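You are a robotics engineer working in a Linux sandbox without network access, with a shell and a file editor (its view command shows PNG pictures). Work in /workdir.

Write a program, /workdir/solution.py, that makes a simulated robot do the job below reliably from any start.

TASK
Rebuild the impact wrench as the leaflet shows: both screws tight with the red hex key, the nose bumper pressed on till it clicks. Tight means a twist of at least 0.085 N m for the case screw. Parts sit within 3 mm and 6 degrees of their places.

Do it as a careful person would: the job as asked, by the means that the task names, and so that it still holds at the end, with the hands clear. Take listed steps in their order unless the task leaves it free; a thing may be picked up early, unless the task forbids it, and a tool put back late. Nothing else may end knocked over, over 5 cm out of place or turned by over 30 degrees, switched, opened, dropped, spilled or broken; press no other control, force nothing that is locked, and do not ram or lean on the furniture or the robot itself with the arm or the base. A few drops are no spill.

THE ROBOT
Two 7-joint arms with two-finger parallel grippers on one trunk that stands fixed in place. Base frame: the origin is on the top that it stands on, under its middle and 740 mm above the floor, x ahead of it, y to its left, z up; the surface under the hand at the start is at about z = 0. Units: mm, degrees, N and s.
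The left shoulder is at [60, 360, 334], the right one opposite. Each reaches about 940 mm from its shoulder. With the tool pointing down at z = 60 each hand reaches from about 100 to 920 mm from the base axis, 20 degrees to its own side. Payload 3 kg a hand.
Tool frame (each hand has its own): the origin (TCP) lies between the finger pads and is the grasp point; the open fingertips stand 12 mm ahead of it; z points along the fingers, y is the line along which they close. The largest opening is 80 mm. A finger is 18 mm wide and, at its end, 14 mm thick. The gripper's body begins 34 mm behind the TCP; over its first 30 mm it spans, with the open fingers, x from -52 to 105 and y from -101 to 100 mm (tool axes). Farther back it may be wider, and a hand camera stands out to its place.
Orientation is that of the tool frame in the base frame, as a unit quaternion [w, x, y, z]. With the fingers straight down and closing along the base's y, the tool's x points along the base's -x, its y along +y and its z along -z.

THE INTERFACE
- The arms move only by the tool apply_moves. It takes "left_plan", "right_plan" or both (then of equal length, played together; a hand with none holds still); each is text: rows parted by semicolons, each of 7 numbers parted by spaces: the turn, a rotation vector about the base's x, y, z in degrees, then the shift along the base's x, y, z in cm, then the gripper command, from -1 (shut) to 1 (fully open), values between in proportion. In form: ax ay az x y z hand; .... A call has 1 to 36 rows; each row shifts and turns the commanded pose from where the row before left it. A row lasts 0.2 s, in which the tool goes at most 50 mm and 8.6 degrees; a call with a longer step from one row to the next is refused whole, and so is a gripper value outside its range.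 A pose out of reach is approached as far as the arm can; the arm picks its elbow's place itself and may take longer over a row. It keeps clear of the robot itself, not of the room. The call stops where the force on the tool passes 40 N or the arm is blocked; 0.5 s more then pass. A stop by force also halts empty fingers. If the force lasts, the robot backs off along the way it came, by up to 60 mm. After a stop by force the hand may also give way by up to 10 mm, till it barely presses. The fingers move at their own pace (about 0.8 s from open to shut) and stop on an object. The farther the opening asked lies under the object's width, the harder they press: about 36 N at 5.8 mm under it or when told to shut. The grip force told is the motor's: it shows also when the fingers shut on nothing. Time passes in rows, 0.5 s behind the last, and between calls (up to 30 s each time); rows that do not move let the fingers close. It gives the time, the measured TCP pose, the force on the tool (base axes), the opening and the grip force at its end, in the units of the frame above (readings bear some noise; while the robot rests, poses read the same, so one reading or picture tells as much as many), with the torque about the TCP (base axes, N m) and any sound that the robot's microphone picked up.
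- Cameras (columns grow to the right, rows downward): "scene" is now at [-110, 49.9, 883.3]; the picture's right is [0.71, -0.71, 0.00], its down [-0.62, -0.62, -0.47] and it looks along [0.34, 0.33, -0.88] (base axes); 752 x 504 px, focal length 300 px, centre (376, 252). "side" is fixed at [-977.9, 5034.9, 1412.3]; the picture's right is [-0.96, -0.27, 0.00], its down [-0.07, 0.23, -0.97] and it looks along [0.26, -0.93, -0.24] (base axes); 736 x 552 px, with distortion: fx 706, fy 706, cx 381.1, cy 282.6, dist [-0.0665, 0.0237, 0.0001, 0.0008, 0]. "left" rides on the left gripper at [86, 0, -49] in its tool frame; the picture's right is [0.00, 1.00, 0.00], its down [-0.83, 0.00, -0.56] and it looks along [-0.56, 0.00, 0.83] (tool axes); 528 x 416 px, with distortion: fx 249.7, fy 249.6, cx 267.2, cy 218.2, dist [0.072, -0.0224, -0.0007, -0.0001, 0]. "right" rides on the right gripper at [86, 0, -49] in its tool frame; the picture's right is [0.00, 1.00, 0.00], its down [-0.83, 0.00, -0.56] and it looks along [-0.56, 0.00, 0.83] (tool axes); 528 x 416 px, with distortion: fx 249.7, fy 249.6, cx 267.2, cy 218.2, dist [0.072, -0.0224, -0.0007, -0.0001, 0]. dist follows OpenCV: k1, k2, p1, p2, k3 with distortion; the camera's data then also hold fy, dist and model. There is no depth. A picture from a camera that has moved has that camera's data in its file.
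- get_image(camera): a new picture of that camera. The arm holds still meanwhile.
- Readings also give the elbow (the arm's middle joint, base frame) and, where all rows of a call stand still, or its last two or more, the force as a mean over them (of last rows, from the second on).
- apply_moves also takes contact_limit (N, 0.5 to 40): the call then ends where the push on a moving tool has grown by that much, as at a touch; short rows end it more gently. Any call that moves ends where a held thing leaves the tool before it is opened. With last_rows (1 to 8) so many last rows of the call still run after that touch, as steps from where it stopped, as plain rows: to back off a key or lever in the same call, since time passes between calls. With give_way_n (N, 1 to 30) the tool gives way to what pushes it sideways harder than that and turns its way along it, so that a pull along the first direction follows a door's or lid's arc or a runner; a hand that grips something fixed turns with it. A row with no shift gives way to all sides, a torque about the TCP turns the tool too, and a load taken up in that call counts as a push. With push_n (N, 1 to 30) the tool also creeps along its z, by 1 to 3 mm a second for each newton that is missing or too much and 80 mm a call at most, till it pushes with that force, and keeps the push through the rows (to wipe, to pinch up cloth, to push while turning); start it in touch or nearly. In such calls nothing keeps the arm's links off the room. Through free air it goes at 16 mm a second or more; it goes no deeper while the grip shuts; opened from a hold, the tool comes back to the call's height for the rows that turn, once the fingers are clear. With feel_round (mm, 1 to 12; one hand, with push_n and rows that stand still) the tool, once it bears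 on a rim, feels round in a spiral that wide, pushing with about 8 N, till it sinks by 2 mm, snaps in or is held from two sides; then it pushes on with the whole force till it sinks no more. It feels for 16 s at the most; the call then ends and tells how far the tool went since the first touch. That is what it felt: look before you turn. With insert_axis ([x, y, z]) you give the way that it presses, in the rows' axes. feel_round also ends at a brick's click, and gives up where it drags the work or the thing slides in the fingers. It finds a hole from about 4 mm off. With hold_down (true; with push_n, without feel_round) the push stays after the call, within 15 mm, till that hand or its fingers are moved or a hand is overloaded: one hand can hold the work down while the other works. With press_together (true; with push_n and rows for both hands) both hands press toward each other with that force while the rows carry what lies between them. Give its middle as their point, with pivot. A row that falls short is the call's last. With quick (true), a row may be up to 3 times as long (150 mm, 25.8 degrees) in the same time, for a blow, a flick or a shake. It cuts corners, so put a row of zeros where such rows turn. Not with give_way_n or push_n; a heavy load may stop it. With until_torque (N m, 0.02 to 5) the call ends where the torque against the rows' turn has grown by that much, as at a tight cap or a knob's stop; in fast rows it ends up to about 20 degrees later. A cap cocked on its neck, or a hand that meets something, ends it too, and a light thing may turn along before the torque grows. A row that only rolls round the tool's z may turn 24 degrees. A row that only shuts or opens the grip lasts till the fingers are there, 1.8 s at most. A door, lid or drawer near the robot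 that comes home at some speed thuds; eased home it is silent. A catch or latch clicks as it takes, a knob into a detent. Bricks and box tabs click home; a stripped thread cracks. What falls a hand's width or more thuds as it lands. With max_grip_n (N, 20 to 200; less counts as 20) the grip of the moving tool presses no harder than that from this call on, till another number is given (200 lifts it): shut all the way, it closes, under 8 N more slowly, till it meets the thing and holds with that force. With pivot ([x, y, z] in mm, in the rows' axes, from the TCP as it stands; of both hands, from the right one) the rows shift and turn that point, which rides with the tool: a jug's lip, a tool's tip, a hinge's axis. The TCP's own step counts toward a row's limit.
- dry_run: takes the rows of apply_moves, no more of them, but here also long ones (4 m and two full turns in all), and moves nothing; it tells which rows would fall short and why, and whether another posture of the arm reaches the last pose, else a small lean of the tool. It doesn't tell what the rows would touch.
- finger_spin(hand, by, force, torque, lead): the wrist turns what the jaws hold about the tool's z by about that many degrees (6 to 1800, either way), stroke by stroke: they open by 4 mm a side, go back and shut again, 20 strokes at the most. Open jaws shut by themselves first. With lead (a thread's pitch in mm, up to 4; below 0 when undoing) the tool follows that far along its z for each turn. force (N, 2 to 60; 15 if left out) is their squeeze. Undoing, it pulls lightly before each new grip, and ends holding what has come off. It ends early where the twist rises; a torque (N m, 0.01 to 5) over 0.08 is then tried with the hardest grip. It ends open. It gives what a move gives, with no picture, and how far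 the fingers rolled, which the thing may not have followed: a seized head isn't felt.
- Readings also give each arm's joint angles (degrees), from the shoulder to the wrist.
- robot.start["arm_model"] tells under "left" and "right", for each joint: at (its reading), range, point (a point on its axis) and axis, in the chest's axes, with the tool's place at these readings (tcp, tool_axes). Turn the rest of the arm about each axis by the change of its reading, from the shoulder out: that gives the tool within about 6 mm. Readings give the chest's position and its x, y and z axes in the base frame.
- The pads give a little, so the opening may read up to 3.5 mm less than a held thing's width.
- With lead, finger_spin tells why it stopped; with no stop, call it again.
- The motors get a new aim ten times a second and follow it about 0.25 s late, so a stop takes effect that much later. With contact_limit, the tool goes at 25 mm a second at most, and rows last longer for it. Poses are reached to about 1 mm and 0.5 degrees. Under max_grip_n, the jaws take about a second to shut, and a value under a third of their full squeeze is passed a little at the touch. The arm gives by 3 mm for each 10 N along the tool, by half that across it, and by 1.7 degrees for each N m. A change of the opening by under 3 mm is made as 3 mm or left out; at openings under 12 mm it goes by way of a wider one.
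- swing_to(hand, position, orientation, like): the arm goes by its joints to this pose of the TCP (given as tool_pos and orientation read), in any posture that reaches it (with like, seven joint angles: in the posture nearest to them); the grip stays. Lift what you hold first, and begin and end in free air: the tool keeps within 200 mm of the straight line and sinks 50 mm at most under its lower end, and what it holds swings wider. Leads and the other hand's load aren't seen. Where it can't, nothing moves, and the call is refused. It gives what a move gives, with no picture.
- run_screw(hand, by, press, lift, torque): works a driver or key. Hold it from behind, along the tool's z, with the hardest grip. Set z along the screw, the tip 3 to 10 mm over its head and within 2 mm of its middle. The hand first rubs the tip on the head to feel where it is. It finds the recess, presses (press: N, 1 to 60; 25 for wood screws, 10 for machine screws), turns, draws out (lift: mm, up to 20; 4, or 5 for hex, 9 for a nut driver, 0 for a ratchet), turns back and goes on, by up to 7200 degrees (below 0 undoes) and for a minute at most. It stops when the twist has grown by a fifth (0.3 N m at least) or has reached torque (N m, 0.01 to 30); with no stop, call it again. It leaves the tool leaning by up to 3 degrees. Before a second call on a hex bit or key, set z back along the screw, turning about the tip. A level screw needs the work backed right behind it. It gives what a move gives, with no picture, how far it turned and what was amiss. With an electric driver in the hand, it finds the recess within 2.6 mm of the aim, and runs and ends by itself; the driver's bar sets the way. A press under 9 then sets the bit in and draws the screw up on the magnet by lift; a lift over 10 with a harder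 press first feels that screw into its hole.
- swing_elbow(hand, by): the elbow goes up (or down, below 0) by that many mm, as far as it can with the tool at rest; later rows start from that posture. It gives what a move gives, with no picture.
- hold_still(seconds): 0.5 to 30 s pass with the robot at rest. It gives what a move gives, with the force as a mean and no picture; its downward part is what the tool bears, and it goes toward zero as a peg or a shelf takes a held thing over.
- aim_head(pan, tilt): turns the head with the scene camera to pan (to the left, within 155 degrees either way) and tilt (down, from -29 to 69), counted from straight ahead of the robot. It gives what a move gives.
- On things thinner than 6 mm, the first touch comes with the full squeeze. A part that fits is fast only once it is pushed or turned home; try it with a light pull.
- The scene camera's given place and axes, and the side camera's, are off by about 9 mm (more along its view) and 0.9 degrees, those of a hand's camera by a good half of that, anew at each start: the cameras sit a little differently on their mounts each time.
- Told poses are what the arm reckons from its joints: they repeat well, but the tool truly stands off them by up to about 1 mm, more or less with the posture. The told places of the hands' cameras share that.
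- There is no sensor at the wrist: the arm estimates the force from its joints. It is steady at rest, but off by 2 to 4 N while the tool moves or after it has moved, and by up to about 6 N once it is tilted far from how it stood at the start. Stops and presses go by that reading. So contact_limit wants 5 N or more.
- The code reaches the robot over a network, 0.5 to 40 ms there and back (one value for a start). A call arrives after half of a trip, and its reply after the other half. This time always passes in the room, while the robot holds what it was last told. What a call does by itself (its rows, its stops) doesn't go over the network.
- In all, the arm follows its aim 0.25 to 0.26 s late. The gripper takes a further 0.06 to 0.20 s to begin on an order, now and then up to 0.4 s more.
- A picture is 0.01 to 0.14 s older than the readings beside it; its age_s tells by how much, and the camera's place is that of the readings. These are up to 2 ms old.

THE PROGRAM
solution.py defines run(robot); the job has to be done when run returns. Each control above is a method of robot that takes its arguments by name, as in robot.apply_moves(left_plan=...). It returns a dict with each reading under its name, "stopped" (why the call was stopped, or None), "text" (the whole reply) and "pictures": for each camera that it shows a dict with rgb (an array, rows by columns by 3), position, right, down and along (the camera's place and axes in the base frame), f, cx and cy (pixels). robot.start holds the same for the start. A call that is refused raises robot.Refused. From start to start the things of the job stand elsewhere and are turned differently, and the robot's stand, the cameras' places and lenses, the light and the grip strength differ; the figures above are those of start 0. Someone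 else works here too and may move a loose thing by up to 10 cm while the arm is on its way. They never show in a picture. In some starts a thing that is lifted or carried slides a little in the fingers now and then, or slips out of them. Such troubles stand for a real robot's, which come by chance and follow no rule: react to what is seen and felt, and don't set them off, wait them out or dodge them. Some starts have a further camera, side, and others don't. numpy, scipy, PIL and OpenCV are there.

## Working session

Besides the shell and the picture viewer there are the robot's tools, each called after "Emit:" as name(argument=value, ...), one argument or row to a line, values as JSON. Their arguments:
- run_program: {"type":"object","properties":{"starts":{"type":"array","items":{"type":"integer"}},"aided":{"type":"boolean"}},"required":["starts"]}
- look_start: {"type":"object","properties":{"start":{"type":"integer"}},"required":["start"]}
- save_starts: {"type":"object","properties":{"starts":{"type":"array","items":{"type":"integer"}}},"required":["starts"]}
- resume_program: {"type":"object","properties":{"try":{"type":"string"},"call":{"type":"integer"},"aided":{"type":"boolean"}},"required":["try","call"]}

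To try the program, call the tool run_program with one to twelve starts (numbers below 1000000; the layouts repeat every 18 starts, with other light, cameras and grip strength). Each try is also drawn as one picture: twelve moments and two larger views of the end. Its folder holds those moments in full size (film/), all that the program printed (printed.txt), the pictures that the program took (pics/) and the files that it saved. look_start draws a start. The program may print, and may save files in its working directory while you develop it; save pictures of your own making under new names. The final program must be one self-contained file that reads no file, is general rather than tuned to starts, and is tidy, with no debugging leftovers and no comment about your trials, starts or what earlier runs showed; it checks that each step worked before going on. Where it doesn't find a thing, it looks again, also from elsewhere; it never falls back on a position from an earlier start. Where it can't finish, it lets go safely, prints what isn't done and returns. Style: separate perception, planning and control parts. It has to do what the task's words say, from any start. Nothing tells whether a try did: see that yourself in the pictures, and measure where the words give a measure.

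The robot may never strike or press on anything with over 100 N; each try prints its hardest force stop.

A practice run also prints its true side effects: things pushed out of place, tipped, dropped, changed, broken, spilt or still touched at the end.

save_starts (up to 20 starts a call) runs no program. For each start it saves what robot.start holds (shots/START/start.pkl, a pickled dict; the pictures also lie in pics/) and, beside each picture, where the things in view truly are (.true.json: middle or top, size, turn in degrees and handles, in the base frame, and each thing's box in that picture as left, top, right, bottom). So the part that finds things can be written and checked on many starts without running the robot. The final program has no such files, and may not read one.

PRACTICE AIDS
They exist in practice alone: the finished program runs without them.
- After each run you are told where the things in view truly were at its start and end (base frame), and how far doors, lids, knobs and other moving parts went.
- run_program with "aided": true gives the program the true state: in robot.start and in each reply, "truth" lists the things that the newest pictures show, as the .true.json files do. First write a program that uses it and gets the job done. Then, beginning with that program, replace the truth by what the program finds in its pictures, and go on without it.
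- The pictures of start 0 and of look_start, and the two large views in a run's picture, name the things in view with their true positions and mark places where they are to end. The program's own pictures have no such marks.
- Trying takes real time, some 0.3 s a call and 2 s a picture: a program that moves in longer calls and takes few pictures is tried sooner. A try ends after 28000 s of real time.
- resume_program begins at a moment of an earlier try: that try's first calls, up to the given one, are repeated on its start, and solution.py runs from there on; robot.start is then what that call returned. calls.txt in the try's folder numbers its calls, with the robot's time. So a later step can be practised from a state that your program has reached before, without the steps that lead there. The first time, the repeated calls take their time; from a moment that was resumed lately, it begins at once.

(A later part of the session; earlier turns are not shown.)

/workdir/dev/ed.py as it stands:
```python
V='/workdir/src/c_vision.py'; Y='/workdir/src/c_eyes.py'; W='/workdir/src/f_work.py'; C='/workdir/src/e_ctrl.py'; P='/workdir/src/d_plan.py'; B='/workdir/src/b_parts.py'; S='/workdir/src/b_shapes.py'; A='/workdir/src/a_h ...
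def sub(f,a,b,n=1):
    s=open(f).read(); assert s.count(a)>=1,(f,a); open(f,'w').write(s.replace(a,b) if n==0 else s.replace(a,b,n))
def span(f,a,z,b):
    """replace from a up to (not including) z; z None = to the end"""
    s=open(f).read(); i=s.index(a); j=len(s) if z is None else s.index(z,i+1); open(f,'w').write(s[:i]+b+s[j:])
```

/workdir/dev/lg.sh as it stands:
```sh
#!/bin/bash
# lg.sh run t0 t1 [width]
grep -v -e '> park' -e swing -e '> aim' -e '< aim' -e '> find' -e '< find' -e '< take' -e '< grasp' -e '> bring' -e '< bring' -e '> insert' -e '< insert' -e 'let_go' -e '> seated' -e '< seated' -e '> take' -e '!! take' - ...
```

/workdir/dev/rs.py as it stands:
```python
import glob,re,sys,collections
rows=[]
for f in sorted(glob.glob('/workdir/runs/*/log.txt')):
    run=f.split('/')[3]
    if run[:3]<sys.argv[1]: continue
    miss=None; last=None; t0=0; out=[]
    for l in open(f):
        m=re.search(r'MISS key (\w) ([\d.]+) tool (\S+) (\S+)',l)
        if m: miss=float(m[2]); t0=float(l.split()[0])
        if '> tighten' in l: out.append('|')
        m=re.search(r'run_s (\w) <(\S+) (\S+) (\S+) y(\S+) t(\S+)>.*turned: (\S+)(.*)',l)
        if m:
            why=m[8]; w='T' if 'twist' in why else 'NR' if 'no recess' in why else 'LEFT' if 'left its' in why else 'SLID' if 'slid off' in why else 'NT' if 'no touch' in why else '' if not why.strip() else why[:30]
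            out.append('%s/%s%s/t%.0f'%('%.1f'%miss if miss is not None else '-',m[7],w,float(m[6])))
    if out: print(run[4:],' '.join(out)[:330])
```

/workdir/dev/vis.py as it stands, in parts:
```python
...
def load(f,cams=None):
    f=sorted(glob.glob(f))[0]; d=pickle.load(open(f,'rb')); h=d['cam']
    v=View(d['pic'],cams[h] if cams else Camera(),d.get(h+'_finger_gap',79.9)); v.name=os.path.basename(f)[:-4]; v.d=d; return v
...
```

Emit:
run_program(
  starts=[108,109,111,113,116,117],
)

```text
start 108: the program ran to its end; ended at 1278 s after 700 calls; force stops 0; side effects: none; picture: runs/045_start108/film.png
truly, at the start (base frame, mm): planet gear middle [369.0, 388.0, 5.0], turned -153.0 degrees; planet gear middle [140.0, 166.0, 5.0], turned -161.0 degrees; planet gear middle [236.0, 452.0, 5.0], turned -137.0 degrees; ring gear spindle middle [432.0, 508.0, 34.0], turned -16.0 degrees; spring seat middle [292.0, 497.0, 6.0], turned 2.0 degrees; hammer spring middle [356.0, 245.0, 11.0], turned -99.0 degrees; striking hammer middle [270.0, 278.0, 13.0], turned 108.0 degrees; square drive anvil middle [142.0, 467.0, 25.0], turned 94.0 degrees; thrust washer middle [290.0, 25.0, 14.0], turned -90.0 degrees; hammer case middle [382.0, 14.0, 46.0], turned -49.0 degrees; case screw middle [225.0, -35.0, 40.0], turned -90.0 degrees; case screw middle [225.0, -85.0, 40.0], turned -90.0 degrees; nose bumper middle [327.0, -100.0, 6.0], turned 65.0 degrees; leaflet middle [609.0, 209.0, 133.0], turned -97.0 degrees; red hex key middle [225.0, -160.0, 62.0], turned 0.0 degrees
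truly, at the end (base frame, mm): planet gear middle [278.0, 161.0, 75.0], turned -81.0 degrees; planet gear middle [298.0, 150.0, 75.0], turned 88.0 degrees; planet gear middle [278.0, 139.0, 75.0], turned -17.0 degrees; ring gear spindle middle [284.0, 152.0, 104.0], turned -45.0 degrees; spring seat middle [284.0, 151.0, 92.0], turned -51.0 degrees; hammer spring middle [284.0, 152.0, 100.0], turned -92.0 degrees; striking hammer middle [284.0, 152.0, 125.0], turned 97.0 degrees; square drive anvil middle [284.0, 151.0, 155.0], turned 102.0 degrees; thrust washer middle [284.0, 151.0, 140.0], turned -18.0 degrees; hammer case middle [285.0, 151.0, 116.0], turned -90.0 degrees; case screw middle [285.0, 109.0, 100.0], turned 23.0 degrees; case screw middle [285.0, 191.0, 100.0], turned -81.0 degrees; nose bumper middle [285.0, 151.0, 154.0], turned 51.0 degrees; red hex key middle [226.0, -161.0, 62.0], turned 1.0 degrees; leaflet middle [609.0, 209.0, 133.0], turned -97.0 degrees
t262 #154 Gone the ring gear spindle does not stay where it is meant to be

start 109: the program ran to its end; ended at 1280 s after 737 calls; force stops 0; side effects: none; picture: runs/045_start109/film.png
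truly, at the start (base frame, mm): planet gear middle [342.0, 285.0, 5.0], turned -98.0 degrees; planet gear middle [319.0, 37.0, 5.0], turned -115.0 degrees; planet gear middle [466.0, 53.0, 5.0], turned -98.0 degrees; ring gear spindle middle [253.0, 35.0, 34.0], turned 1.0 degrees; spring seat middle [264.0, 208.0, 6.0], turned -27.0 degrees; hammer spring middle [167.0, 54.0, 11.0], turned 23.0 degrees; striking hammer middle [394.0, -226.0, 13.0], turned 168.0 degrees; square drive anvil middle [428.0, 115.0, 25.0], turned -31.0 degrees; thrust washer middle [290.0, -225.0, 14.0], turned -90.0 degrees; hammer case middle [117.0, -171.0, 46.0], turned 116.0 degrees; case screw middle [225.0, -285.0, 40.0], turned -90.0 degrees; case screw middle [225.0, -335.0, 40.0], turned -90.0 degrees; nose bumper middle [376.0, -333.0, 6.0], turned -123.0 degrees; leaflet middle [669.0, -145.0, 133.0], turned -85.0 degrees; red hex key middle [225.0, -410.0, 62.0], turned 0.0 degrees
truly, at the end (base frame, mm): planet gear middle [278.0, -112.0, 75.0], turned -142.0 degrees; planet gear middle [299.0, -100.0, 75.0], turned -160.0 degrees; planet gear middle [278.0, -88.0, 75.0], turned -143.0 degrees; ring gear spindle middle [285.0, -100.0, 104.0], turned 2.0 degrees; spring seat middle [285.0, -100.0, 92.0], turned -7.0 degrees; hammer spring middle [286.0, -100.0, 100.0], turned -23.0 degrees; striking hammer middle [285.0, -100.0, 125.0], turned -90.0 degrees; square drive anvil middle [285.0, -100.0, 155.0], turned -88.0 degrees; thrust washer middle [286.0, -100.0, 140.0], turned -118.0 degrees; hammer case middle [285.0, -100.0, 116.0], turned 90.0 degrees; case screw middle [285.0, -141.0, 100.0], turned 118.0 degrees; case screw middle [285.0, -59.0, 100.0],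 turned -77.0 degrees; nose bumper middle [285.0, -100.0, 154.0], turned -47.0 degrees; red hex key middle [224.0, -409.0, 62.0], turned 0.0 degrees
t314 #258 Trouble the right arm cannot go that way: it found no way there; nothing moved

start 111: the program ran to its end; ended at 1261 s after 662 calls; force stops 0; side effects: none; picture: runs/045_start111/film.png
truly, at the start (base frame, mm): planet gear middle [439.0, 302.0, 5.0], turned 36.0 degrees; planet gear middle [178.0, -97.0, 5.0], turned 59.0 degrees; planet gear middle [249.0, 314.0, 5.0], turned -80.0 degrees; ring gear spindle middle [277.0, 156.0, 34.0], turned -15.0 degrees; spring seat middle [455.0, 249.0, 6.0], turned -81.0 degrees; hammer spring middle [357.0, 87.0, 11.0], turned -61.0 degrees; striking hammer middle [128.0, 69.0, 13.0], turned 69.0 degrees; square drive anvil middle [383.0, 146.0, 25.0], turned -81.0 degrees; thrust washer middle [290.0, -125.0, 14.0], turned -90.0 degrees; hammer case middle [428.0, -174.0, 46.0], turned 30.0 degrees; case screw middle [225.0, -185.0, 40.0], turned -90.0 degrees; case screw middle [225.0, -235.0, 40.0], turned -90.0 degrees; nose bumper middle [380.0, -304.0, 6.0], turned 151.0 degrees; leaflet middle [639.0, 85.0, 133.0], turned -92.0 degrees; red hex key middle [225.0, -310.0, 62.0], turned 0.0 degrees
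truly, at the end (base frame, mm): planet gear middle [279.0, -12.0, 75.0], turned -39.0 degrees; planet gear middle [298.0, 0.0, 75.0], turned 75.0 degrees; planet gear middle [278.0, 12.0, 75.0], turned 177.0 degrees; ring gear spindle middle [285.0, 0.0, 104.0], turned 15.0 degrees; spring seat middle [285.0, 0.0, 92.0], turned -111.0 degrees; hammer spring middle [285.0, 0.0, 100.0], turned -166.0 degrees; striking hammer middle [285.0, 0.0, 125.0], turned 90.0 degrees; square drive anvil middle [285.0, 0.0, 155.0], turned -91.0 degrees; thrust washer middle [285.0, 0.0, 140.0], turned 29.0 degrees; hammer case middle [285.0, 0.0, 116.0], turned 90.0 degrees; case screw middle [285.0, 41.0, 100.0], turned -152.0 degrees; case screw middle [285.0, -41.0, 100.0], turned 53.0 degrees; nose bumper middle [285.0, 0.0, 154.0], turned 92.0 degrees; red hex key middle [226.0, -310.0, 62.0], turned 1.0 degrees; leaflet middle [639.0, 85.0, 133.0], turned -92.0 degrees
t120 #75 Gone the planet gear does not stay where it is meant to be
t124 #80 Gone the planet gear does not stay where it is meant to be

start 113: the program ran to its end; ended at 1764 s after 912 calls; force stops 0; side effects: none; picture: runs/045_start113/film.png
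truly, at the start (base frame, mm): planet gear middle [347.0, -264.0, 5.0], turned -118.0 degrees; ring gear spindle middle [387.0, 24.0, 34.0], turned 171.0 degrees; spring seat middle [164.0, -22.0, 6.0], turned -73.0 degrees; hammer spring middle [171.0, 251.0, 11.0], turned 80.0 degrees; striking hammer middle [179.0, 139.0, 13.0], turned -146.0 degrees; square drive anvil middle [411.0, 97.0, 25.0], turned 143.0 degrees; thrust washer middle [290.0, -225.0, 14.0], turned -90.0 degrees; hammer case middle [419.0, -265.0, 46.0], turned 82.0 degrees; nose bumper middle [100.0, -226.0, 6.0], turned 10.0 degrees; red hex key middle [225.0, -410.0, 62.0], turned 0.0 degrees; leaflet middle [657.0, -159.0, 133.0], turned -96.0 degrees
truly, at the end (base frame, mm): ring gear spindle middle [285.0, -99.0, 104.0], turned 66.0 degrees; hammer spring middle [284.0, -100.0, 100.0], turned -170.0 degrees; striking hammer middle [285.0, -99.0, 125.0], turned -89.0 degrees; square drive anvil middle [285.0, -99.0, 155.0], turned 91.0 degrees; hammer case middle [285.0, -99.0, 116.0], turned 90.0 degrees; case screw middle [285.0, -59.0, 100.0], turned -84.0 degrees; case screw middle [285.0, -141.0, 100.0], turned -169.0 degrees; nose bumper middle [285.0, -99.0, 154.0], turned 60.0 degrees; red hex key middle [224.0, -410.0, 62.0], turned 0.0 degrees
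t116 #79 Gone the planet gear does not stay where it is meant to be

start 116: the program ran to its end; ended at 1495 s after 709 calls; force stops 0; side effects: none; picture: runs/045_start116/film.png
truly, at the start (base frame, mm): planet gear middle [176.0, 59.0, 5.0], turned 53.0 degrees; planet gear middle [495.0, 120.0, 5.0], turned 45.0 degrees; planet gear middle [476.0, 302.0, 5.0], turned -18.0 degrees; ring gear spindle middle [186.0, 226.0, 34.0], turned -31.0 degrees; spring seat middle [264.0, 419.0, 6.0], turned 125.0 degrees; hammer spring middle [204.0, 333.0, 11.0], turned -144.0 degrees; striking hammer middle [379.0, 12.0, 13.0], turned -32.0 degrees; square drive anvil middle [185.0, 137.0, 25.0], turned 66.0 degrees; thrust washer middle [290.0, -25.0, 14.0], turned -90.0 degrees; hammer case middle [408.0, -295.0, 46.0], turned -101.0 degrees; nose bumper middle [387.0, -74.0, 6.0], turned -161.0 degrees; leaflet middle [653.0, -22.0, 133.0], turned -98.0 degrees; red hex key middle [225.0, -210.0, 62.0], turned 0.0 degrees
truly, at the end (base frame, mm): planet gear middle [299.0, 100.0, 75.0], turned -7.0 degrees; planet gear middle [278.0, 112.0, 75.0], turned 164.0 degrees; planet gear middle [278.0, 88.0, 75.0], turned -92.0 degrees; ring gear spindle middle [285.0, 99.0, 104.0], turned -32.0 degrees; hammer spring middle [284.0, 100.0, 100.0], turned -154.0 degrees; striking hammer middle [284.0, 99.0, 125.0], turned 90.0 degrees; square drive anvil middle [285.0, 100.0, 155.0], turned 91.0 degrees; thrust washer middle [285.0, 100.0, 140.0], turned -29.0 degrees; hammer case middle [285.0, 99.0, 116.0], turned -90.0 degrees; case screw middle [285.0, 141.0, 100.0], turned 123.0 degrees; case screw middle [285.0, 59.0, 100.0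], turned 34.0 degrees; nose bumper middle [285.0, 99.0, 154.0], turned -176.0 degrees; red hex key middle [226.0, -211.0, 62.0], turned 0.0 degrees

start 117: the program ran to its end; ended at 1740 s after 879 calls; force stops 0; side effects: none; picture: runs/045_start117/film.png
truly, at the start (base frame, mm): planet gear middle [491.0, 53.0, 5.0], turned 37.0 degrees; ring gear spindle middle [149.0, -251.0, 34.0], turned -38.0 degrees; spring seat middle [166.0, 53.0, 6.0], turned 146.0 degrees; hammer spring middle [83.0, 73.0, 11.0], turned -110.0 degrees; striking hammer middle [262.0, 212.0, 13.0], turned -115.0 degrees; square drive anvil middle [158.0, 281.0, 25.0], turned 173.0 degrees; thrust washer middle [290.0, -225.0, 14.0], turned -90.0 degrees; hammer case middle [166.0, -116.0, 46.0], turned -122.0 degrees; nose bumper middle [412.0, -257.0, 6.0], turned 42.0 degrees; leaflet middle [663.0, -81.0, 133.0], turned -95.0 degrees; red hex key middle [225.0, -410.0, 62.0], turned 0.0 degrees
truly, at the end (base frame, mm): ring gear spindle middle [284.0, -100.0, 104.0], turned -144.0 degrees; striking hammer middle [284.0, -99.0, 125.0], turned -90.0 degrees; square drive anvil middle [285.0, -100.0, 155.0], turned -71.0 degrees; thrust washer middle [285.0, -100.0, 140.0], turned -107.0 degrees; hammer case middle [285.0, -100.0, 116.0], turned -90.0 degrees; case screw middle [285.0, -141.0, 100.0], turned -155.0 degrees; nose bumper middle [285.0, -100.0, 154.0], turned 27.0 degrees; red hex key middle [224.0, -411.0, 62.0], turned -1.0 degrees
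t86 #46 Gone the planet gear does not stay where it is meant to be
t91 #51 Gone the planet gear does not stay where it is meant to be
t384 #266 Trouble the left arm cannot go that way: it found no way there; nothing moved
t388 #271 Trouble the left arm cannot go that way: it found no way there; nothing moved
```

```bash
cd /workdir; for s in 108 113 117; do echo == $s; grep -e '> fit' -e '< seated' -e '> tighten' -e '> press' -e '> return' runs/045_start$s/log.txt | tail -22 | cut -c1-110 | sed 's/  */ /g' | tr '\n' ';'; echo; done; python3 dev/rs.py 045; ls runs/045_start117 | grep -v pkl
```

```text
== 108
 294.5 < seated <284.9 150.6 70.0 y-30.0 t0.0>; 294.5 > fit spring seat seat<0.0 0.0 16.7 y-0.0 t0.0>; 342.3 < seated <285.0 150.2 86.7 y-59.7 t0.0>; 342.3 > fit hammer spring seat<0.0 0.0 20.0 y-0.0 t0.0>; 371.1 < seated <285.6 151.1 90.0 y0.1 t0.0>; 371.1 > fit striking hammer seat<0.0 0.0 41.0 y90.0 t0.0>; 409.6 < seated <284.1 148.9 111.0 y-89.3 t0.0>; 409.6 > fit square drive anvil seat<0.0 0.0 20.0 y-0.0 t0.0>; 467.2 < seated <283.6 148.1 131.0 y88.8 t0.0>; 467.2 > fit thrust washer seat<0.0 0.0 11.0 y-0.0 t0.0>; 533.7 < seated <285.0 148.4 138.5 y58.7 t0.0>; 533.7 > fit hammer case seat<0.0 0.0 0.0 y90.0 t0.0>; 586.5 < seated <283.9 152.4 70.0 y-88.2 t0.0>; 586.5 > fit case screw seat<41.0 0.0 5.5 y-0.0 t0.0>; 622.3 < seated <284.6 109.2 69.0 y151.7 t0.0>; 622.3 > fit case screw seat<-41.0 0.0 5.5 y-0.0 t0.0>; 676.1 < seated <284.9 191.7 69.0 y32.0 t0.0>; 676.1 > tighten seat<41.0 0.0 71.0 y-0.0 t0.0>; 986.9 > tighten seat<-41.0 0.0 71.0 y-0.0 t0.0>;1207.5 > return_key;1224.5 > press_bumper;1275.3 < seated <285.0 150.5 149.0 y-88.2 t0.0>;
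== 113
 220.3 < seated <284.3 -99.4 70.0 y-105.2 t0.0>; 220.3 > fit spring seat seat<0.0 0.0 16.7 y-0.0 t0.0>; 252.7 < seated <284.4 -98.2 86.7 y15.2 t0.0>; 252.7 > fit hammer spring seat<0.0 0.0 20.0 y-0.0 t0.0>; 299.2 < seated <283.5 -99.7 90.0 y110.2 t0.0>; 299.2 > fit striking hammer seat<0.0 0.0 41.0 y90.0 t0.0>; 327.1 < seated <284.5 -98.9 111.0 y91.4 t0.0>; 327.1 > fit square drive anvil seat<0.0 0.0 20.0 y-0.0 t0.0>; 353.0 < seated <285.3 -98.0 131.0 y91.3 t0.0>; 353.0 > fit thrust washer seat<0.0 0.0 11.0 y-0.0 t0.0>; 392.6 < seated <284.5 -98.2 138.5 y-13.3 t0.0>; 392.6 > fit hammer case seat<0.0 0.0 0.0 y90.0 t0.0>; 427.5 < seated <285.4 -97.9 70.0 y90.3 t0.0>; 427.5 > fit case screw seat<41.0 0.0 5.5 y-0.0 t0.0>; 457.7 < seated <284.7 -57.7 69.0 y30.6 t0.0>; 457.7 > fit case screw seat<-41.0 0.0 5.5 y-0.0 t0.0>; 495.4 < seated <284.5 -139.9 69.0 y-149.7 t0.0>; 495.4 > tighten seat<41.0 0.0 71.0 y-0.0 t0.0>;1306.4 > tighten seat<-41.0 0.0 71.0 y-0.0 t0.0>;1647.0 > return_key;1709.2 > press_bumper;1761.3 < seated <284.5 -98.7 149.0 y90.3 t0.0>;
== 117
 240.2 < seated <283.9 -99.8 70.0 y-109.4 t0.0>; 240.2 > fit spring seat seat<0.0 0.0 16.7 y-0.0 t0.0>; 273.4 < seated <284.6 -100.6 86.7 y-15.1 t0.0>; 273.4 > fit hammer spring seat<0.0 0.0 20.0 y-0.0 t0.0>; 347.8 < seated <284.4 -100.6 90.0 y30.1 t0.0>; 347.8 > fit striking hammer seat<0.0 0.0 41.0 y90.0 t0.0>; 374.4 < seated <285.3 -99.1 111.0 y90.3 t0.0>; 374.4 > fit square drive anvil seat<0.0 0.0 20.0 y-0.0 t0.0>; 437.9 < seated <285.5 -100.8 131.0 y-88.3 t0.0>; 437.9 > fit thrust washer seat<0.0 0.0 11.0 y-0.0 t0.0>; 478.8 < seated <285.4 -100.9 138.5 y-28.7 t0.0>; 478.8 > fit hammer case seat<0.0 0.0 0.0 y90.0 t0.0>; 512.3 < seated <285.2 -100.2 70.0 y90.6 t0.0>; 512.3 > fit case screw seat<41.0 0.0 5.5 y-0.0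 t0.0>; 544.0 < seated <284.7 -59.1 69.0 y45.7 t0.0>; 544.0 > fit case screw seat<-41.0 0.0 5.5 y-0.0 t0.0>; 581.9 < seated <285.1 -141.1 69.0 y-149.6 t0.0>; 581.9 > tighten seat<41.0 0.0 71.0 y-0.0 t0.0>; 964.0 > tighten seat<-41.0 0.0 71.0 y-0.0 t0.0>;1621.0 > return_key;1693.2 > press_bumper;1737.8 < seated <284.7 -100.0 149.0 y90.6 t0.0>;
start108 | -/0.0NR/t2 -/382.0/t0 -/754.0/t1 -/164.0T/t1 -/0.0T/t0 | -/584.0/t1 -/231.0/t1 -/435.0T/t2 -/36.0T/t3
start109 | -/342.0/t0 -/101.0/t0 -/739.0/t1 -/0.0NR/t1 -/546.0/t3 -/107.0T/t3 -/0.0T/t2 | -/676.0/t2 -/719.0/t3 -/333.0T/t5 -/5.0T/t7 -/5.0T/t7
start111 | -/311.0/t2 -/754.0/t2 -/66.0T/t1 -/37.0T/t1 | -/353.0/t1 -/0.0NR/t1 -/121.0/t1 -/381.0/t1 -/0.0NR/t2 -/566.0T/t2 -/0.0T/t3
start113 | -/0.0NR/t2 -/303.0 | stopped: the work gives way/t1 -/384.0/t0 -/253.0/t1 -/391.0/t2 -/145.0T/t2 -/452.0/t2 -/0.0NR/t3 -/0.0SLID/t3 -/0.0NT/t3 -/5.0T/t11 -/0.0NR/t3 -/5.0T/t4 | -/689.0/t12 -/0.0NR/t3 -/456.0/t4 -/401.0T/t4 -/5.0T/t2
start116 | -/371.0/t1 -/0.0NR/t1 -/382.0/t1 -/240.0/t1 -/240.0/t2 -/80.0T/t0 -/36.0T/t2 | -/363.0SLID/t2 -/0.0NR/t1 -/0.0NR/t2 -/151.0/t2 -/784.0/t2 -/713.0T/t2 -/0.0T/t3
start117 | -/353.0/t4 -/101.0/t4 -/354.0/t4 -/135.0T/t3 -/52.0T/t4 | -/162.0/t5 -/262.0 | stopped: the work gives way/t6 -/374.0/t8 -/354.0/t9 -/272.0/t10 -/324.0/t9 -/393.0/t11 -/0.0NR/t3 -/333.0T/t3 -/5.0T/t2
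calls.txt
film
film.png
log.txt
pics
printed.txt
solution.py
```

View /workdir/runs/045_start117/film.png

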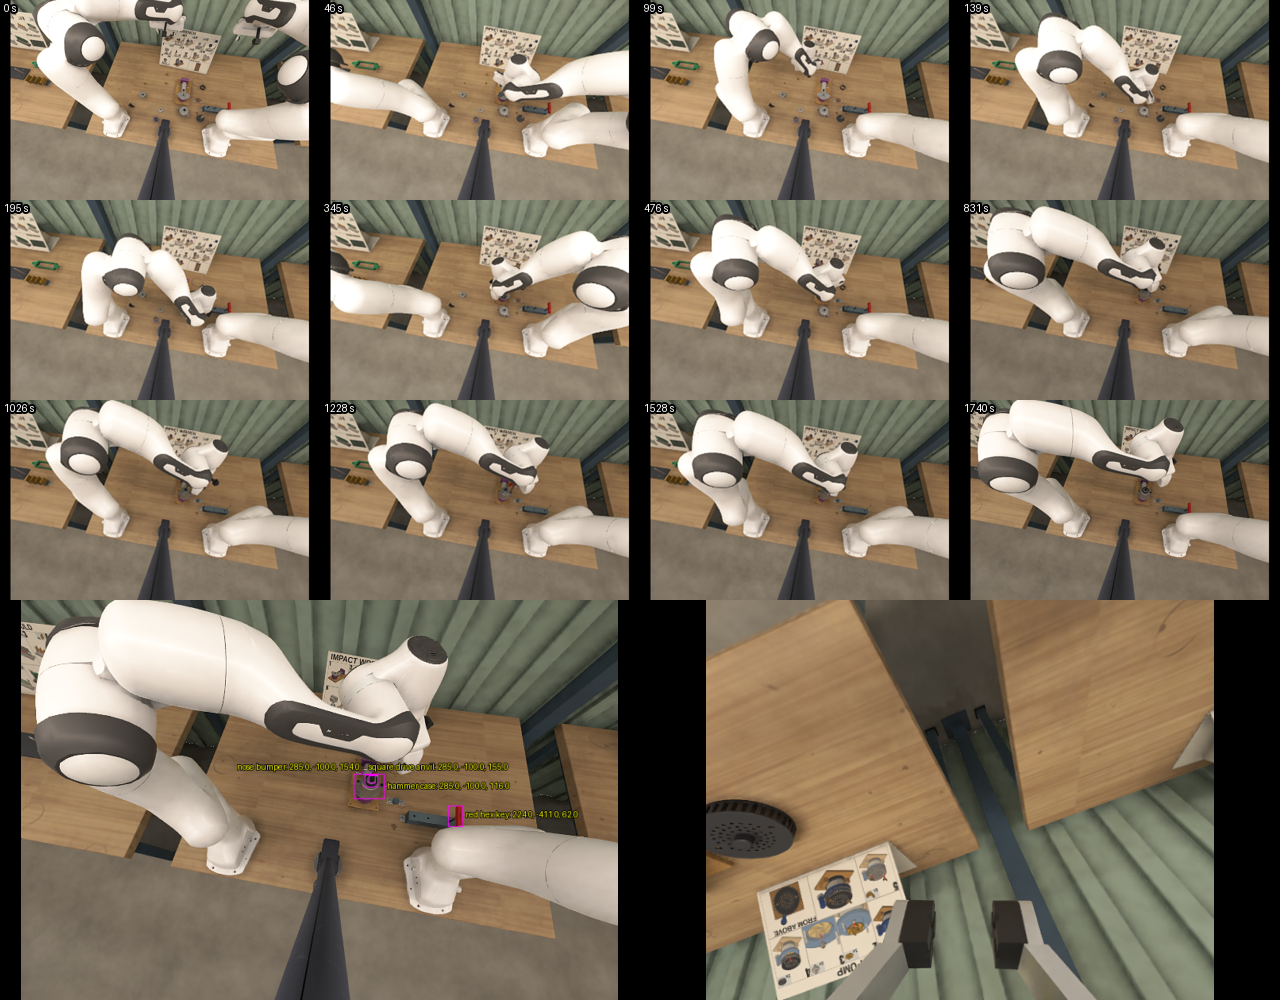

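```bash
cd /workdir; cat > dev/yaws.py <<'EOF'
import glob,pickle,os,sys
for d in sorted(glob.glob('/workdir/runs/0*')):
    if os.path.basename(d)[:3]<sys.argv[1]: continue
    last={}; out=[]
    for f in sorted(glob.glob(d+'/*.pkl')):
        try: D=pickle.load(open(f,'rb'))
        except Exception: continue
        if 'truth' not in D: break
        for t in D['truth']:
            k={'square drive anvil':'A','striking hammer':'H'}.get(t['name'])
            if k and abs(t['centre'][0]-285)<4 and abs(t['centre'][2]-{'A':155,'H':125}[k])<2.5:
                y=(t['yaw'])%180-90
                if k not in last or abs(y-last[k])>2.5: out.append('%s%+.0f@%s'%(k,y,os.path.basename(f)[5:-4].replace('aim_',''))); last[k]=y
    if out: print(os.path.basename(d),' '.join(out)[:200])
EOF
python3 dev/yaws.py 030
```

```text
030_start44 H-1@seated A+0@seated
030_start46 H+0@seated A+0@seated
031_start54 H+0@seated A+1@seated A+4@seated A+1@key
031_start55 H+0@seated A+1@seated A+4@insert_screw A+9@key H-3@key A+4@key
031_start56 H+1@seated A+1@seated
031_start57 H+0@seated A-2@seated A+6@insert_screw A+9@screw A+13@seated
031_start58 H+0@seated A-1@seated
031_start60 H+0@seated A+0@seated
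032_start57 H+0@s0 A+4@s0
033_start54 H+1@seated A+0@seated
033_start55 H+0@seated A-1@seated
033_start57 H+0@seated A-1@seated
033_start59 H+1@seated A+1@seated A-2@search
033_start61 H+0@seated A+0@seated
033_start62 H+0@seated A-1@seated
034_start59 H+0@find_bumper A+1@find_bumper
038_start63 H+1@seated A+0@seated
038_start66 H+0@seated A+0@seated
039_start67 H+0@seated A+0@seated
039_start68 H+1@seated A+1@seated
039_start69 H+0@seated A-1@seated
039_start71 H+0@seated A+1@seated
043_start93 H+1@seated
044_start94 H+0@seated
044_start95 H+0@seated A+0@seated
```

```bash
cd /workdir; bash dev/lg.sh 045_start117 438 515 150 | cut -c1-150; ls shots | head -3; python3 - <<'EOF'
import json,glob
f=sorted(glob.glob('/workdir/shots/*/pics/*scene*.true.json'))[0]
d=json.load(open(f)); print(type(d), (d.keys() if isinstance(d,dict) else ''))
T=d if isinstance(d,list) else d.get('things')
for t in T:
    if 'anvil' in t['name'] or 'striking' in t['name']: print(t)
EOF
```

```text
454 #318 l <290.4 -225 132 y-120 t0.1> F [0.7 0.1 0.6] gap 52.4 
454 M thrust washer m0.95 [0 -0.2 0 0 0 0 ] 
456 #320 l <289.9 -225.1 60.2 y-120 t0.1> F [0.6 1.2 0.5] gap 52.4 
456 M thrust washer m0.84 [-0.4 -0.1 0 0 0 0 ] 
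459 #323 l <289 -224.6 20.6 y-120 t0> F [2.2 -0.5 0.6] gap 52.4 {cl: 8} 
460 #324 l <289 -224.7 20.7 y-120 t0> F [2.2 -0.4 1 ] gap 34.4 
461 #325 l <289 -224.4 29.3 y-120 t0.1> F [0.6 0.4 0.1] gap 34.4 
463 #327 l <287.6 -225.8 128.4 y-120 t0.1> F [1.5 -0.2 -0.6] gap 34.4 
463 WAY 2 [-12 -26 8 24 -12 1 -26.]
463 LEVEL 4 2 dq26
466 #329 l <286 -100.3 211.5 y-148.2 t0.2> F [0.9 0.6 1.1] gap 34.4 
466 WAY 1 [-8 0 8 0 -1 0 1.]
467 grip m0.71 [-0.3 -0.1 0.6 0 0.6 0 ] 
467 M square drive anvil m0.58 [-0.6 -0.6 -0.3 0 0 -0.7] 
468 #333 l <285.3 -100.4 195.2 y-148.8 t0.5> F [1 0.9 -0.6] gap 34.4 
468 grip m0.71 [-0.3 -0.1 0.6 0 0.6 0 ] 
468 M square drive anvil m0.61 [-0.7 -0.7 -0.1 0 0 -0.5] 
469 #335 l <286 -101.5 193.1 y-148.7 t0.8> F [0.3 0.9 0.5] gap 34.4 
475 #336 l <285.5 -101.4 150.2 y-148.7 t0.7> F [2.4 0.7 0.1] gap 34.4 {cl: 6} T
476 #337 l <285.5 -101.4 150.2 y-148.7 t0.7> F [1.8 0.8 0.3] gap 44.4 
477 #338 l <285.3 -101.4 165.4 y-148.7 t0.7> F [1.1 0.8 -1.8] gap 44.4 
478 #340 l <285.2 -101.3 216.6 y-148.7 t0.7> F [1.7 1.2 -1.1] gap 44.4 
478 M thrust washer m0.76 [0.7 0.9 0.7 -0.8 0 0 ] 
478 > fit hammer case seat<0 0 0 y90 t0>
478 > grasp case<163.6 -115.9 0 y57.9 t0> Reach(left <163.6 -115.9 92.5 y147.9 t0> hover65 c20 q[69 7 9 140 -2 34 -133.])
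483 #344 l <163.5 -115.9 157.2 y147.7 t0.2> F [0.7 0 0.5] gap 48.4 
483 M hammer case m0.70 [1.9 -0.1 0 0 0 0.2] 
485 #346 l <165.5 -115.7 133 y148.3 t0.3> F [0.1 0.2 -0.3] gap 48.4 
485 M hammer case m0.73 [-0.2 0 0 0 0 0 ] 
487 #349 l <165.8 -116.9 92.5 y148.3 t0.4> F [2.5 -0.2 1.2] gap 48.4 {cl: 8} 
489 #350 l <165.5 -115.8 91.7 y148.3 t0.4> F [0.9 -0.2 1.6] gap 31.7 
489 #351 l <165.2 -115.6 95.2 y148.3 t0.5> F [-0.1 0.3 -2.4] gap 31.7 
491 #353 l <166.1 -115.9 213 y148.3 t0.5> F [0.6 -0.1 -3.6] gap 31.7 
491 WAY 3 [4 -3 -17 -10 0 13 19.]
491 LEVEL 4 3 dq19
494 #355 l <284 -99.6 293.2 y-179.8 t0.2> F [2.1 0.6 -1.6] gap 31.7 
494 WAY 1 [12 0 -12 0 -1 0 1.]
495 grip m0.71 [-0.3 -0.1 0.1 0 0 0.1] 
495 M fixture m0.73 [0.8 0 -0.1 0 0 -0.2] <285.3 -100.1 69.9 y0.1 t0>
496 #359 l <285.5 -100.2 276.8 y-179.8 t0.3> F [1.9 0 -1.1] gap 31.7 
496 grip m0.70 [-0.3 -0.1 0.1 -0.1 0 0 ] 
496 M fixture m0.71 [0.5 0.1 -0.2 0 0 -0.3] <285 -100.1 69.8 y0 t0>
497 #361 l <285.3 -100.1 275.1 y-179.8 t0.2> F [1.6 0.2 -1.6] gap 31.7 
504 #362 l <285.1 -100 192 y-179.3 t0.5> F [2.3 -0.4 -2 ] gap 31.7 {cl: 6} 
508 #363 l <285 -100.2 161.8 y-179.3 t0.5> F [1.7 1 -1.2] gap 31.7 {cl: 6} T
510 #364 l <285.1 -100.2 161.9 y-179.3 t0.5> F [1.3 0.6 1.3] gap 39.7 
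511 #365 l <285.3 -100.2 176.5 y-179.3 t0.5> F [1.5 -0.5 -0.6] gap 39.7 
512 #367 l <285.1 -100.2 217.2 y-179.3 t0.5> F [1.7 0.5 0 ] gap 39.7 
512 M hammer case m0.75 [0.3 -0.2 0.1 -0.1 -0.2 0 ] 
512 > fit case screw seat<41 0 5.5 y0 t0>
512 > grasp screw<224.9 -285.1 4 y0 t0> Reach(left <227.1 -283 79 y-135 t0> hover72 c30 q[72 32 4 101 -3 47 -58.])
0
1
10
<class 'dict'> dict_keys(['time_s', 'things'])
{'name': 'striking hammer', 'centre': [270.0, 278.0, 13.0], 'size': [52.0, 52.0, 26.0], 'yaw': 108.0, 'tilt': 0, 'foot_top_z': [0.0, 27.0], 'box': [400, 251, 417, 268]}
{'name': 'square drive anvil', 'centre': [142.0, 467.0, 25.0], 'size': [22.0, 47.0, 49.0], 'yaw': 94.0, 'tilt': 0, 'foot_top_z': [0.0, 49.0]}
```

```bash
cd /workdir; ls pics | head; ls runs | head -30 | tr '\n' ' '; ls runs/001*/ runs/002*/ runs/003*/ | head -40; ls runs/00[1-4]*/pics | head -60 | tr '\n' ' '; cat dev/e1.py | head -30
```

```text
002_start2 003_start2 004_start2 005_start2 006_start2 007_start2 008_start2 009_start2 010_start2 011_start2 012_start2 013_start2 014_start2 015_start2 016_start2 017_start2 018_start2 019_start2 020_start2 021_start18 021_start19 021_start21 021_start22 021_start23 021_start24 021_start25 021_start26 021_start27 022_start28 022_start33 runs/002_start2/:
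001_right.pkl
002_right.pkl
003_right.pkl
004_right.pkl
005_right.pkl
006_right.pkl
007_right.pkl
008_right.pkl
009_right.pkl
010_right.pkl
011_right.pkl
012_right.pkl
013_right.pkl
014_right.pkl
015_right.pkl
016_right.pkl
calls.txt
film
film.png
pics
printed.txt
solution.py

runs/003_start2/:
pics
runs/002_start2/pics: 000_left.json 000_left.png 000_right.json 000_right.png 000_scene.json 000_scene.png 000_side.json 000_side.png 003_right.json 003_right.png 004_right.json 004_right.png 006_right.json 006_right.png 009_right.json 009_right.png 011_right.json 011_right.png 013_right.json 013_right.png 015_right.json 015_right.png 018_right.json 018_right.png 020_right.json 020_right.png 022_right.json 022_right.png 024_right.json 024_right.png 027_right.json 027_right.png 029_right.json 029_right.png 031_right.json 031_right.png 033_right.json 033_right.png 036_right.json 036_right.png 038_right.json 038_right.png  runs/003_start2/pics: 000_left.json 000_left.png 000_right.json 000_right.png 000_scene.json 000_scene.png 000_side.json 000_side.png  runs/004_start2/pics: 000_left.json 000_left.png 000_right.json 000_right.png 000_scene.json exec(open('/workdir/dev/ed.py').read())
sub(Y,"if match * colour > 0.25 or (match > 0.5 and colour > 0.1):","if match * (0.5 + colour) > 0.38:")
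sub(B,"patch = Patch(STEEL, rings((10, 0), (radius - 3, 0)), rings((radius + 8, 0)))","patch = Patch(GREY, rings((10, 0), (radius - 3, 0)), rings((radius + 8, 0)))")
sub(B,"[circle(radius, 0), circle(7.4, 0)], part.shape.flanks","[circle(radius, 0.6), circle(7.4, 0.4)], part.shape.flanks")
span(W,"    def right(self, thing):","    def put_back(self):",'''    def pass_over(self, giver):
        """Hand a fallen part to the other hand, which takes it by its top. Gives that hand and a seat for the part."""
        kind, taker, reaches = giver.load.kind, self.hands[OTHER[giver.side]], self.planner.meeting(giver)
        if reaches is None:
            raise Trouble("the hands cannot meet")
        give, take = reaches
        self.go(give)
        self.travel(taker, take.joints, take.hover)
        taker.set_fingers(kind.part.opening)
        passed = Thing(kind.part, giver.held_pose @ kind.shape.rest)
        stopped = taker.glide(backed_off(take.tool, 40), take.tool, step=(20, 5), contact_limit=8)["stopped"]
        seat = not stopped and taker.shut_on(passed) and self.planner.spare_seat(taker, None)
        if not seat:
            taker.load = None
            taker.set_fingers(kind.part.opening)
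            taker.glide(take.hover)
            raise Trouble(f"the {kind.name} could not be passed on")
        passed.pose, giver.load = seat.pose, None
        giver.set_fingers(kind.opening)
        giver.glide(backed_off(giver.pose, 90), step=10)
        return taker, seat

    def stand_up(self, thing):
        """Stand a fallen part on a free place. It has to be found anew, as it may be turned any way."""
        taker, seat = self.pass_over(self.take(thing))
        raise Gone(self.let_go(taker, self.insert(taker, seat)).kind, seat.pose)ls: cannot access 'runs/001*/': No such file or directory
```

```bash
cd /workdir; python3 - <<'EOF'
import glob,pickle,cv2,numpy as np
best=[]
for f in glob.glob('/workdir/runs/00[2-9]_start2/pics/*t.png'):
    im=cv2.imread(f); 
    g=cv2.cvtColor(im,cv2.COLOR_BGR2GRAY); b=im.astype(int)
    paper=((b[...,2]-b[...,0]<38)&(g>150)).mean()
    best.append((paper*np.abs(cv2.Laplacian(g,cv2.CV_32F)).mean(),f))
best.sort(reverse=True); print(best[:8])
ims=[cv2.imread(f) for _,f in best[:6]]
cv2.imwrite('/workdir/m.png',np.vstack([np.hstack(ims[:3]),np.hstack(ims[3:6])]))
EOF
```

```text
[(np.float64(5.718422929445902), '/workdir/runs/005_start2/pics/007_left.png'), (np.float64(3.931405334483771), '/workdir/runs/005_start2/pics/020_left.png'), (np.float64(3.753430281346773), '/workdir/runs/005_start2/pics/009_left.png'), (np.float64(3.752877012016751), '/workdir/runs/005_start2/pics/027_left.png'), (np.float64(3.61226218112143), '/workdir/runs/005_start2/pics/005_left.png'), (np.float64(3.5797451915336653), '/workdir/runs/002_start2/pics/009_right.png'), (np.float64(3.5612324137492473), '/workdir/runs/005_start2/pics/022_left.png'), (np.float64(3.53816307177181), '/workdir/runs/005_start2/pics/013_left.png')]
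```

View /workdir/m.png

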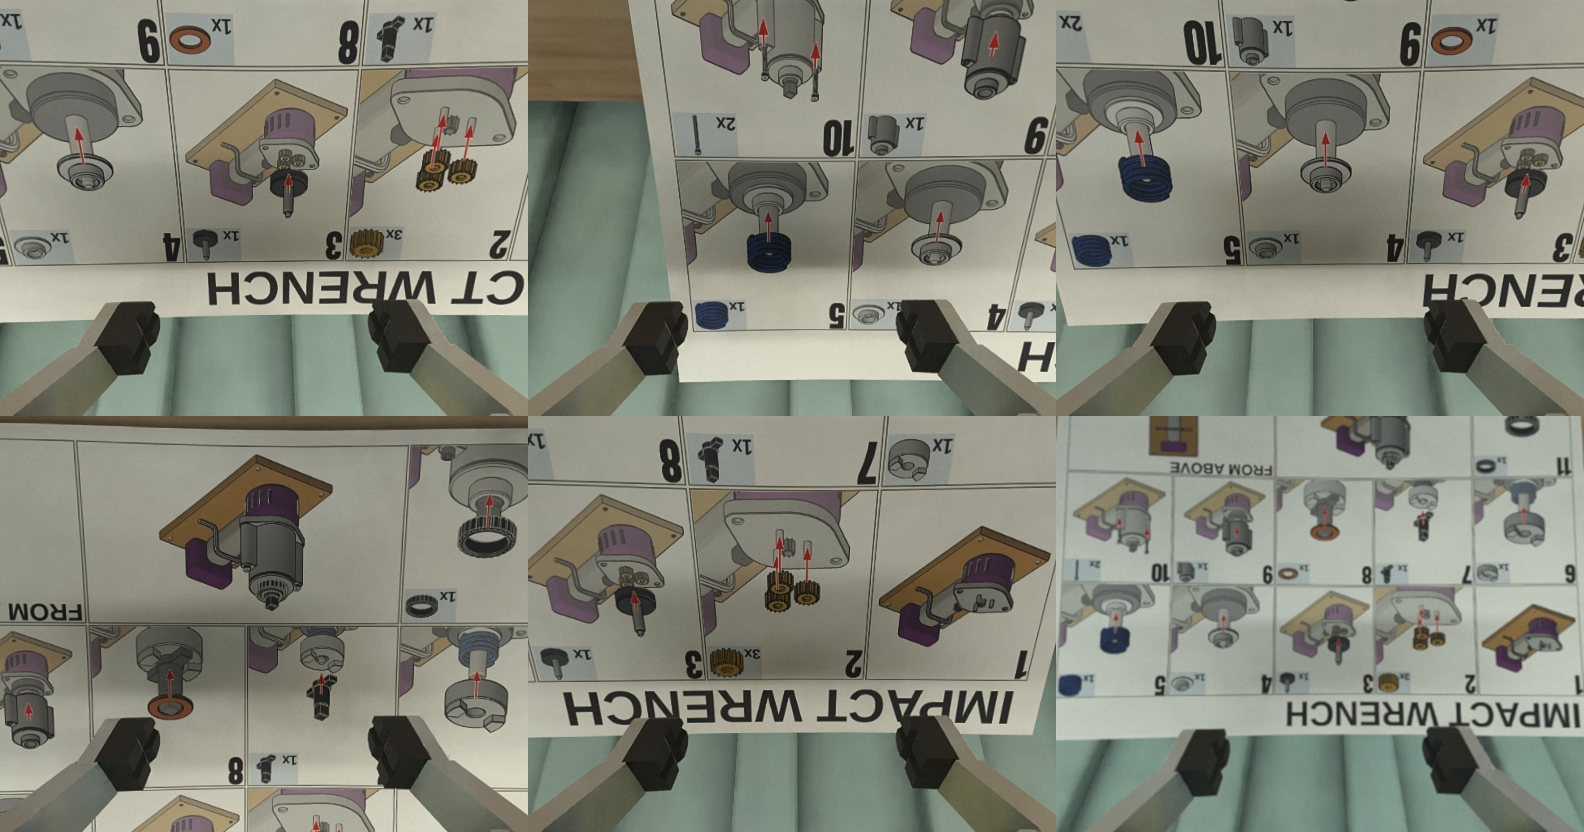

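```bash
cd /workdir; bash dev/lg.sh 045_start117 581 1700 190 | grep -e run_s -e GRIP -e 'grip m' -e tighten -e grasp -e '> put' | cut -c1-140 | head -90
```

```text
581 > tighten seat<41 0 71 y0 t0>
581 > grasp key<226.1 -409.2 4 y-0.3 t0> Reach(right <232.8 -409.2 116.8 y-0.3 t45> hover72 c103 q[-6 -8 -2 156 -6 77 -4.])
604 > put right seat<225.2 -284.2 4 y30.3 t0>
607 grip m0.83 [0.1 0.3 -0.6 0 0.2 0 ] 
609 grip m0.80 [0.1 0.3 -0.4 0 0.1 0 ] 
619 > grasp key<222.2 -287.4 4 y30.2 t0> Reach(left <222.2 -287.4 114 y-149.8 t0> hover72 c43 q[74 30 2 99 -1 51 -73.])
650 grip m0.70 [0.6 -0.4 0.2 0.2 1.2 -0.4] 
652 grip m0.65 [0.6 -0.4 0.4 0.2 1.5 -0.3] 
712 #477 run_s l <286.7 -60.6 252.8 y128.5 t3.6> F [0.6 0 -1.9] gap 15  turned: 353
716 REGRIP m0.74 [0.7 -0.4 0 -0.1 1.7 -0.4] 
719 grip m0.76 [0.1 0 0 0 0 -0.1] 
721 grip m0.68 [0 0 0.1 0 0.2 0 ] 
769 #497 run_s l <286.5 -59.6 250.8 y133.4 t3.5> F [0.9 0.8 -0.6] gap 15  turned: 101
774 REGRIP m0.74 [0.1 -0.1 -0.1 -0.1 0 0.3] 
776 grip m0.72 [0 0.1 0 0 0 -0.2] 
778 grip m0.68 [0.1 0 0 0 0.2 -0.1] 
831 #517 run_s l <286.5 -60.6 249.7 y128.5 t4> F [2.1 0 -1.4] gap 15  turned: 354
835 REGRIP m0.73 [0.1 0.1 -0.2 0.1 0.4 -0.3] 
838 grip m0.74 [0.2 0 -0.2 0 0 -0.1] 
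840 grip m0.66 [0.2 0 0 -0.1 0.4 0.1] 
903 #537 run_s l <285.3 -59.4 241.6 y-115.8 t3.1> F [2.1 -0.4 0.7] gap 15  turned: 135 | stopped: the twist has grown
908 REGRIP m0.75 [0.1 -0.1 -0.4 -0.2 0.2 0.2] 
914 grip m0.75 [0.2 0.1 -0.2 0.1 0 -0.3] 
915 grip m0.69 [-0.1 0.1 -0.3 0.1 -0.6 -0.3] 
959 #557 run_s l <285.7 -61.9 241.3 y-126.9 t3.5> F [0.7 0.1 0.4] gap 15  turned: 52 | stopped: the twist has grown
964 REGRIP m0.78 [0.1 0 -0.4 0.2 0.8 -0.2] 
964 > tighten seat<-41 0 71 y0 t0>
969 grip m0.79 [0 0 0 0 0 0.1] 
971 grip m0.74 [0 0 0.1 0 0.1 0.1] 
1025 #577 run_s l <286.6 -138.6 255.6 y80.7 t5.4> F [-0.1 0.5 -1.2] gap 15  turned: 162
1030 REGRIP m0.70 [0.1 0 0.1 0.1 0 -0.1] 
1035 grip m0.74 [0 0 -0.1 0 -0.1 0.1] 
1037 grip m0.71 [0.1 0 -0.1 0 0.1 0.1] 
1093 #597 run_s l <295 -139.5 238.8 y-128.9 t5.7> F [0.2 0.4 0.6] gap 15  turned: 262 | stopped: the work gives way under the push
1098 REGRIP m0.71 [0.3 0 -0.2 -0.4 0.8 0.1] 
1103 grip m0.74 [0.2 0 0 0 -0.1 0.1] 
1105 grip m0.72 [0.1 0 -0.1 0 0.1 0.2] 
1162 #617 run_s l <295.3 -139.4 248.9 y120.8 t8.3> F [1.5 0.1 -1.1] gap 15  turned: 374
1167 REGRIP m0.75 [0.3 0 -0.2 0.3 0.6 -0.1] 
1172 grip m0.77 [0.1 0 0 0 0 0 ] 
1173 grip m0.65 [0.2 0 0 0 0.1 0 ] 
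1227 #637 run_s l <289.2 -138.6 254.3 y120.6 t8.7> F [0.4 -0.1 -1.4] gap 15  turned: 354
1232 REGRIP m0.76 [0.1 0 -0.1 0.2 0.3 -0.1] 
1235 grip m0.78 [0.1 0 -0.1 0 0 -0.1] 
1237 grip m0.64 [0.2 0 -0.1 0 0.2 0 ] 
1297 #657 run_s l <292.9 -141 253.3 y122.8 t9.8> F [0.3 -0.3 -1.2] gap 15  turned: 272
1301 REGRIP m0.77 [0.2 0.1 -0.2 -0.3 0.5 0 ] 
1305 grip m0.77 [0.1 0 0 0 0 -0.1] 
1307 grip m0.67 [-0.1 0 0.2 0 0.1 0.1] 
1362 #677 run_s l <289.6 -141.2 249.4 y127.4 t9.3> F [1.7 -1.3 -2 ] gap 15  turned: 324
1366 REGRIP m0.76 [0.4 -0.2 -0.2 -0.1 0.6 0.6] 
1370 grip m0.75 [-0.3 0.1 0.3 0.1 0.1 -0.3] 
1372 grip m0.65 [-0.2 0.1 0.3 0.1 0.3 -0.2] 
1427 #697 run_s l <290.2 -144.6 247.1 y123.8 t10.6> F [0.6 -1.2 -1.6] gap 15  turned: 393
1432 REGRIP m0.74 [0 0.1 0.2 0.1 0.3 -0.5] 
1432 > put left seat<222.2 -287.1 4 y30.4 t0>
1436 grip m0.64 [0.2 0 -0.3 0 0 0 ] 
1438 grip m0.68 [0.2 -0.1 -0.3 0 -0.1 0.1] 
1448 > grasp key<222.5 -286.9 4 y30.2 t0> Reach(left <222.5 -286.9 114 y-149.8 t0> hover72 c19 q[74 30 2 99 -2 51 -73.])
1462 grip m0.68 [0.7 0.4 0.5 0 1 0.1] 
1464 grip m0.60 [0.6 0.4 0.2 0 0.4 0 ] 
1527 #742 run_s l <283.8 -135.3 245.7 y-95 t2.9> F [1 -0.6 -0.7] gap 15  turned: 0 | stopped: the bit has found no recess
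1532 REGRIP m0.65 [1.1 0.4 0.3 0.5 1.8 0 ] 
1537 grip m0.76 [-0.2 0.1 0.1 -0.1 0.1 -0.2] 
1538 grip m0.73 [-0.2 0.1 0.2 -0.1 0.2 -0.2] 
1585 #762 run_s l <285 -141.4 241.4 y-84 t3.2> F [1.4 -0.1 0.1] gap 15  turned: 333 | stopped: the twist has grown
1590 REGRIP m0.72 [-0.1 0 -0.1 -0.2 0.3 0 ] 
1595 grip m0.76 [0 0.1 0 0.1 0.1 -0.2] 
1597 grip m0.72 [-0.1 0.1 0.1 0.1 0 -0.2] 
1616 #782 run_s l <286.1 -142.2 241.2 y-36.1 t2.5> F [1.6 0.6 1.3] gap 15  turned: 5 | stopped: the twist has grown
1621 REGRIP m0.63 [-0.4 0 0.4 -0.1 0.3 -0.1] 
1621 > put left seat<221.9 -286.9 4 y30.1 t0>
1628 grip m0.62 [0.6 0 -0.7 0 -0.1 0.2] 
1630 grip m0.67 [0.5 0 -0.8 0 -0.2 0 ] 
1635 grip m0.68 [0.8 0.1 -0.7 0.1 0.4 0 ] 
1657 > grasp key<222.4 -283.1 4 y30.3 t0> Reach(left <226.2 -280.9 115.8 y-149.7 t14> hover72 c63 q[72 27 0 104 19 47 -91.])
1675 > put left seat<225.9 -409.2 4 y-0.3 t0>
1681 grip m0.59 [0.8 -0.2 0.3 -0.7 -0.6 -0.7] 
1683 grip m0.65 [0.5 -0.4 0.4 -1 -0.6 -0.9] 
1693 > grasp bumper<410.8 -257.2 0 y0 t0> Reach(left <410.8 -257.2 13.5 y135 t0> hover118 c41 q[58 42 3 87 -3 51 -163.])
```

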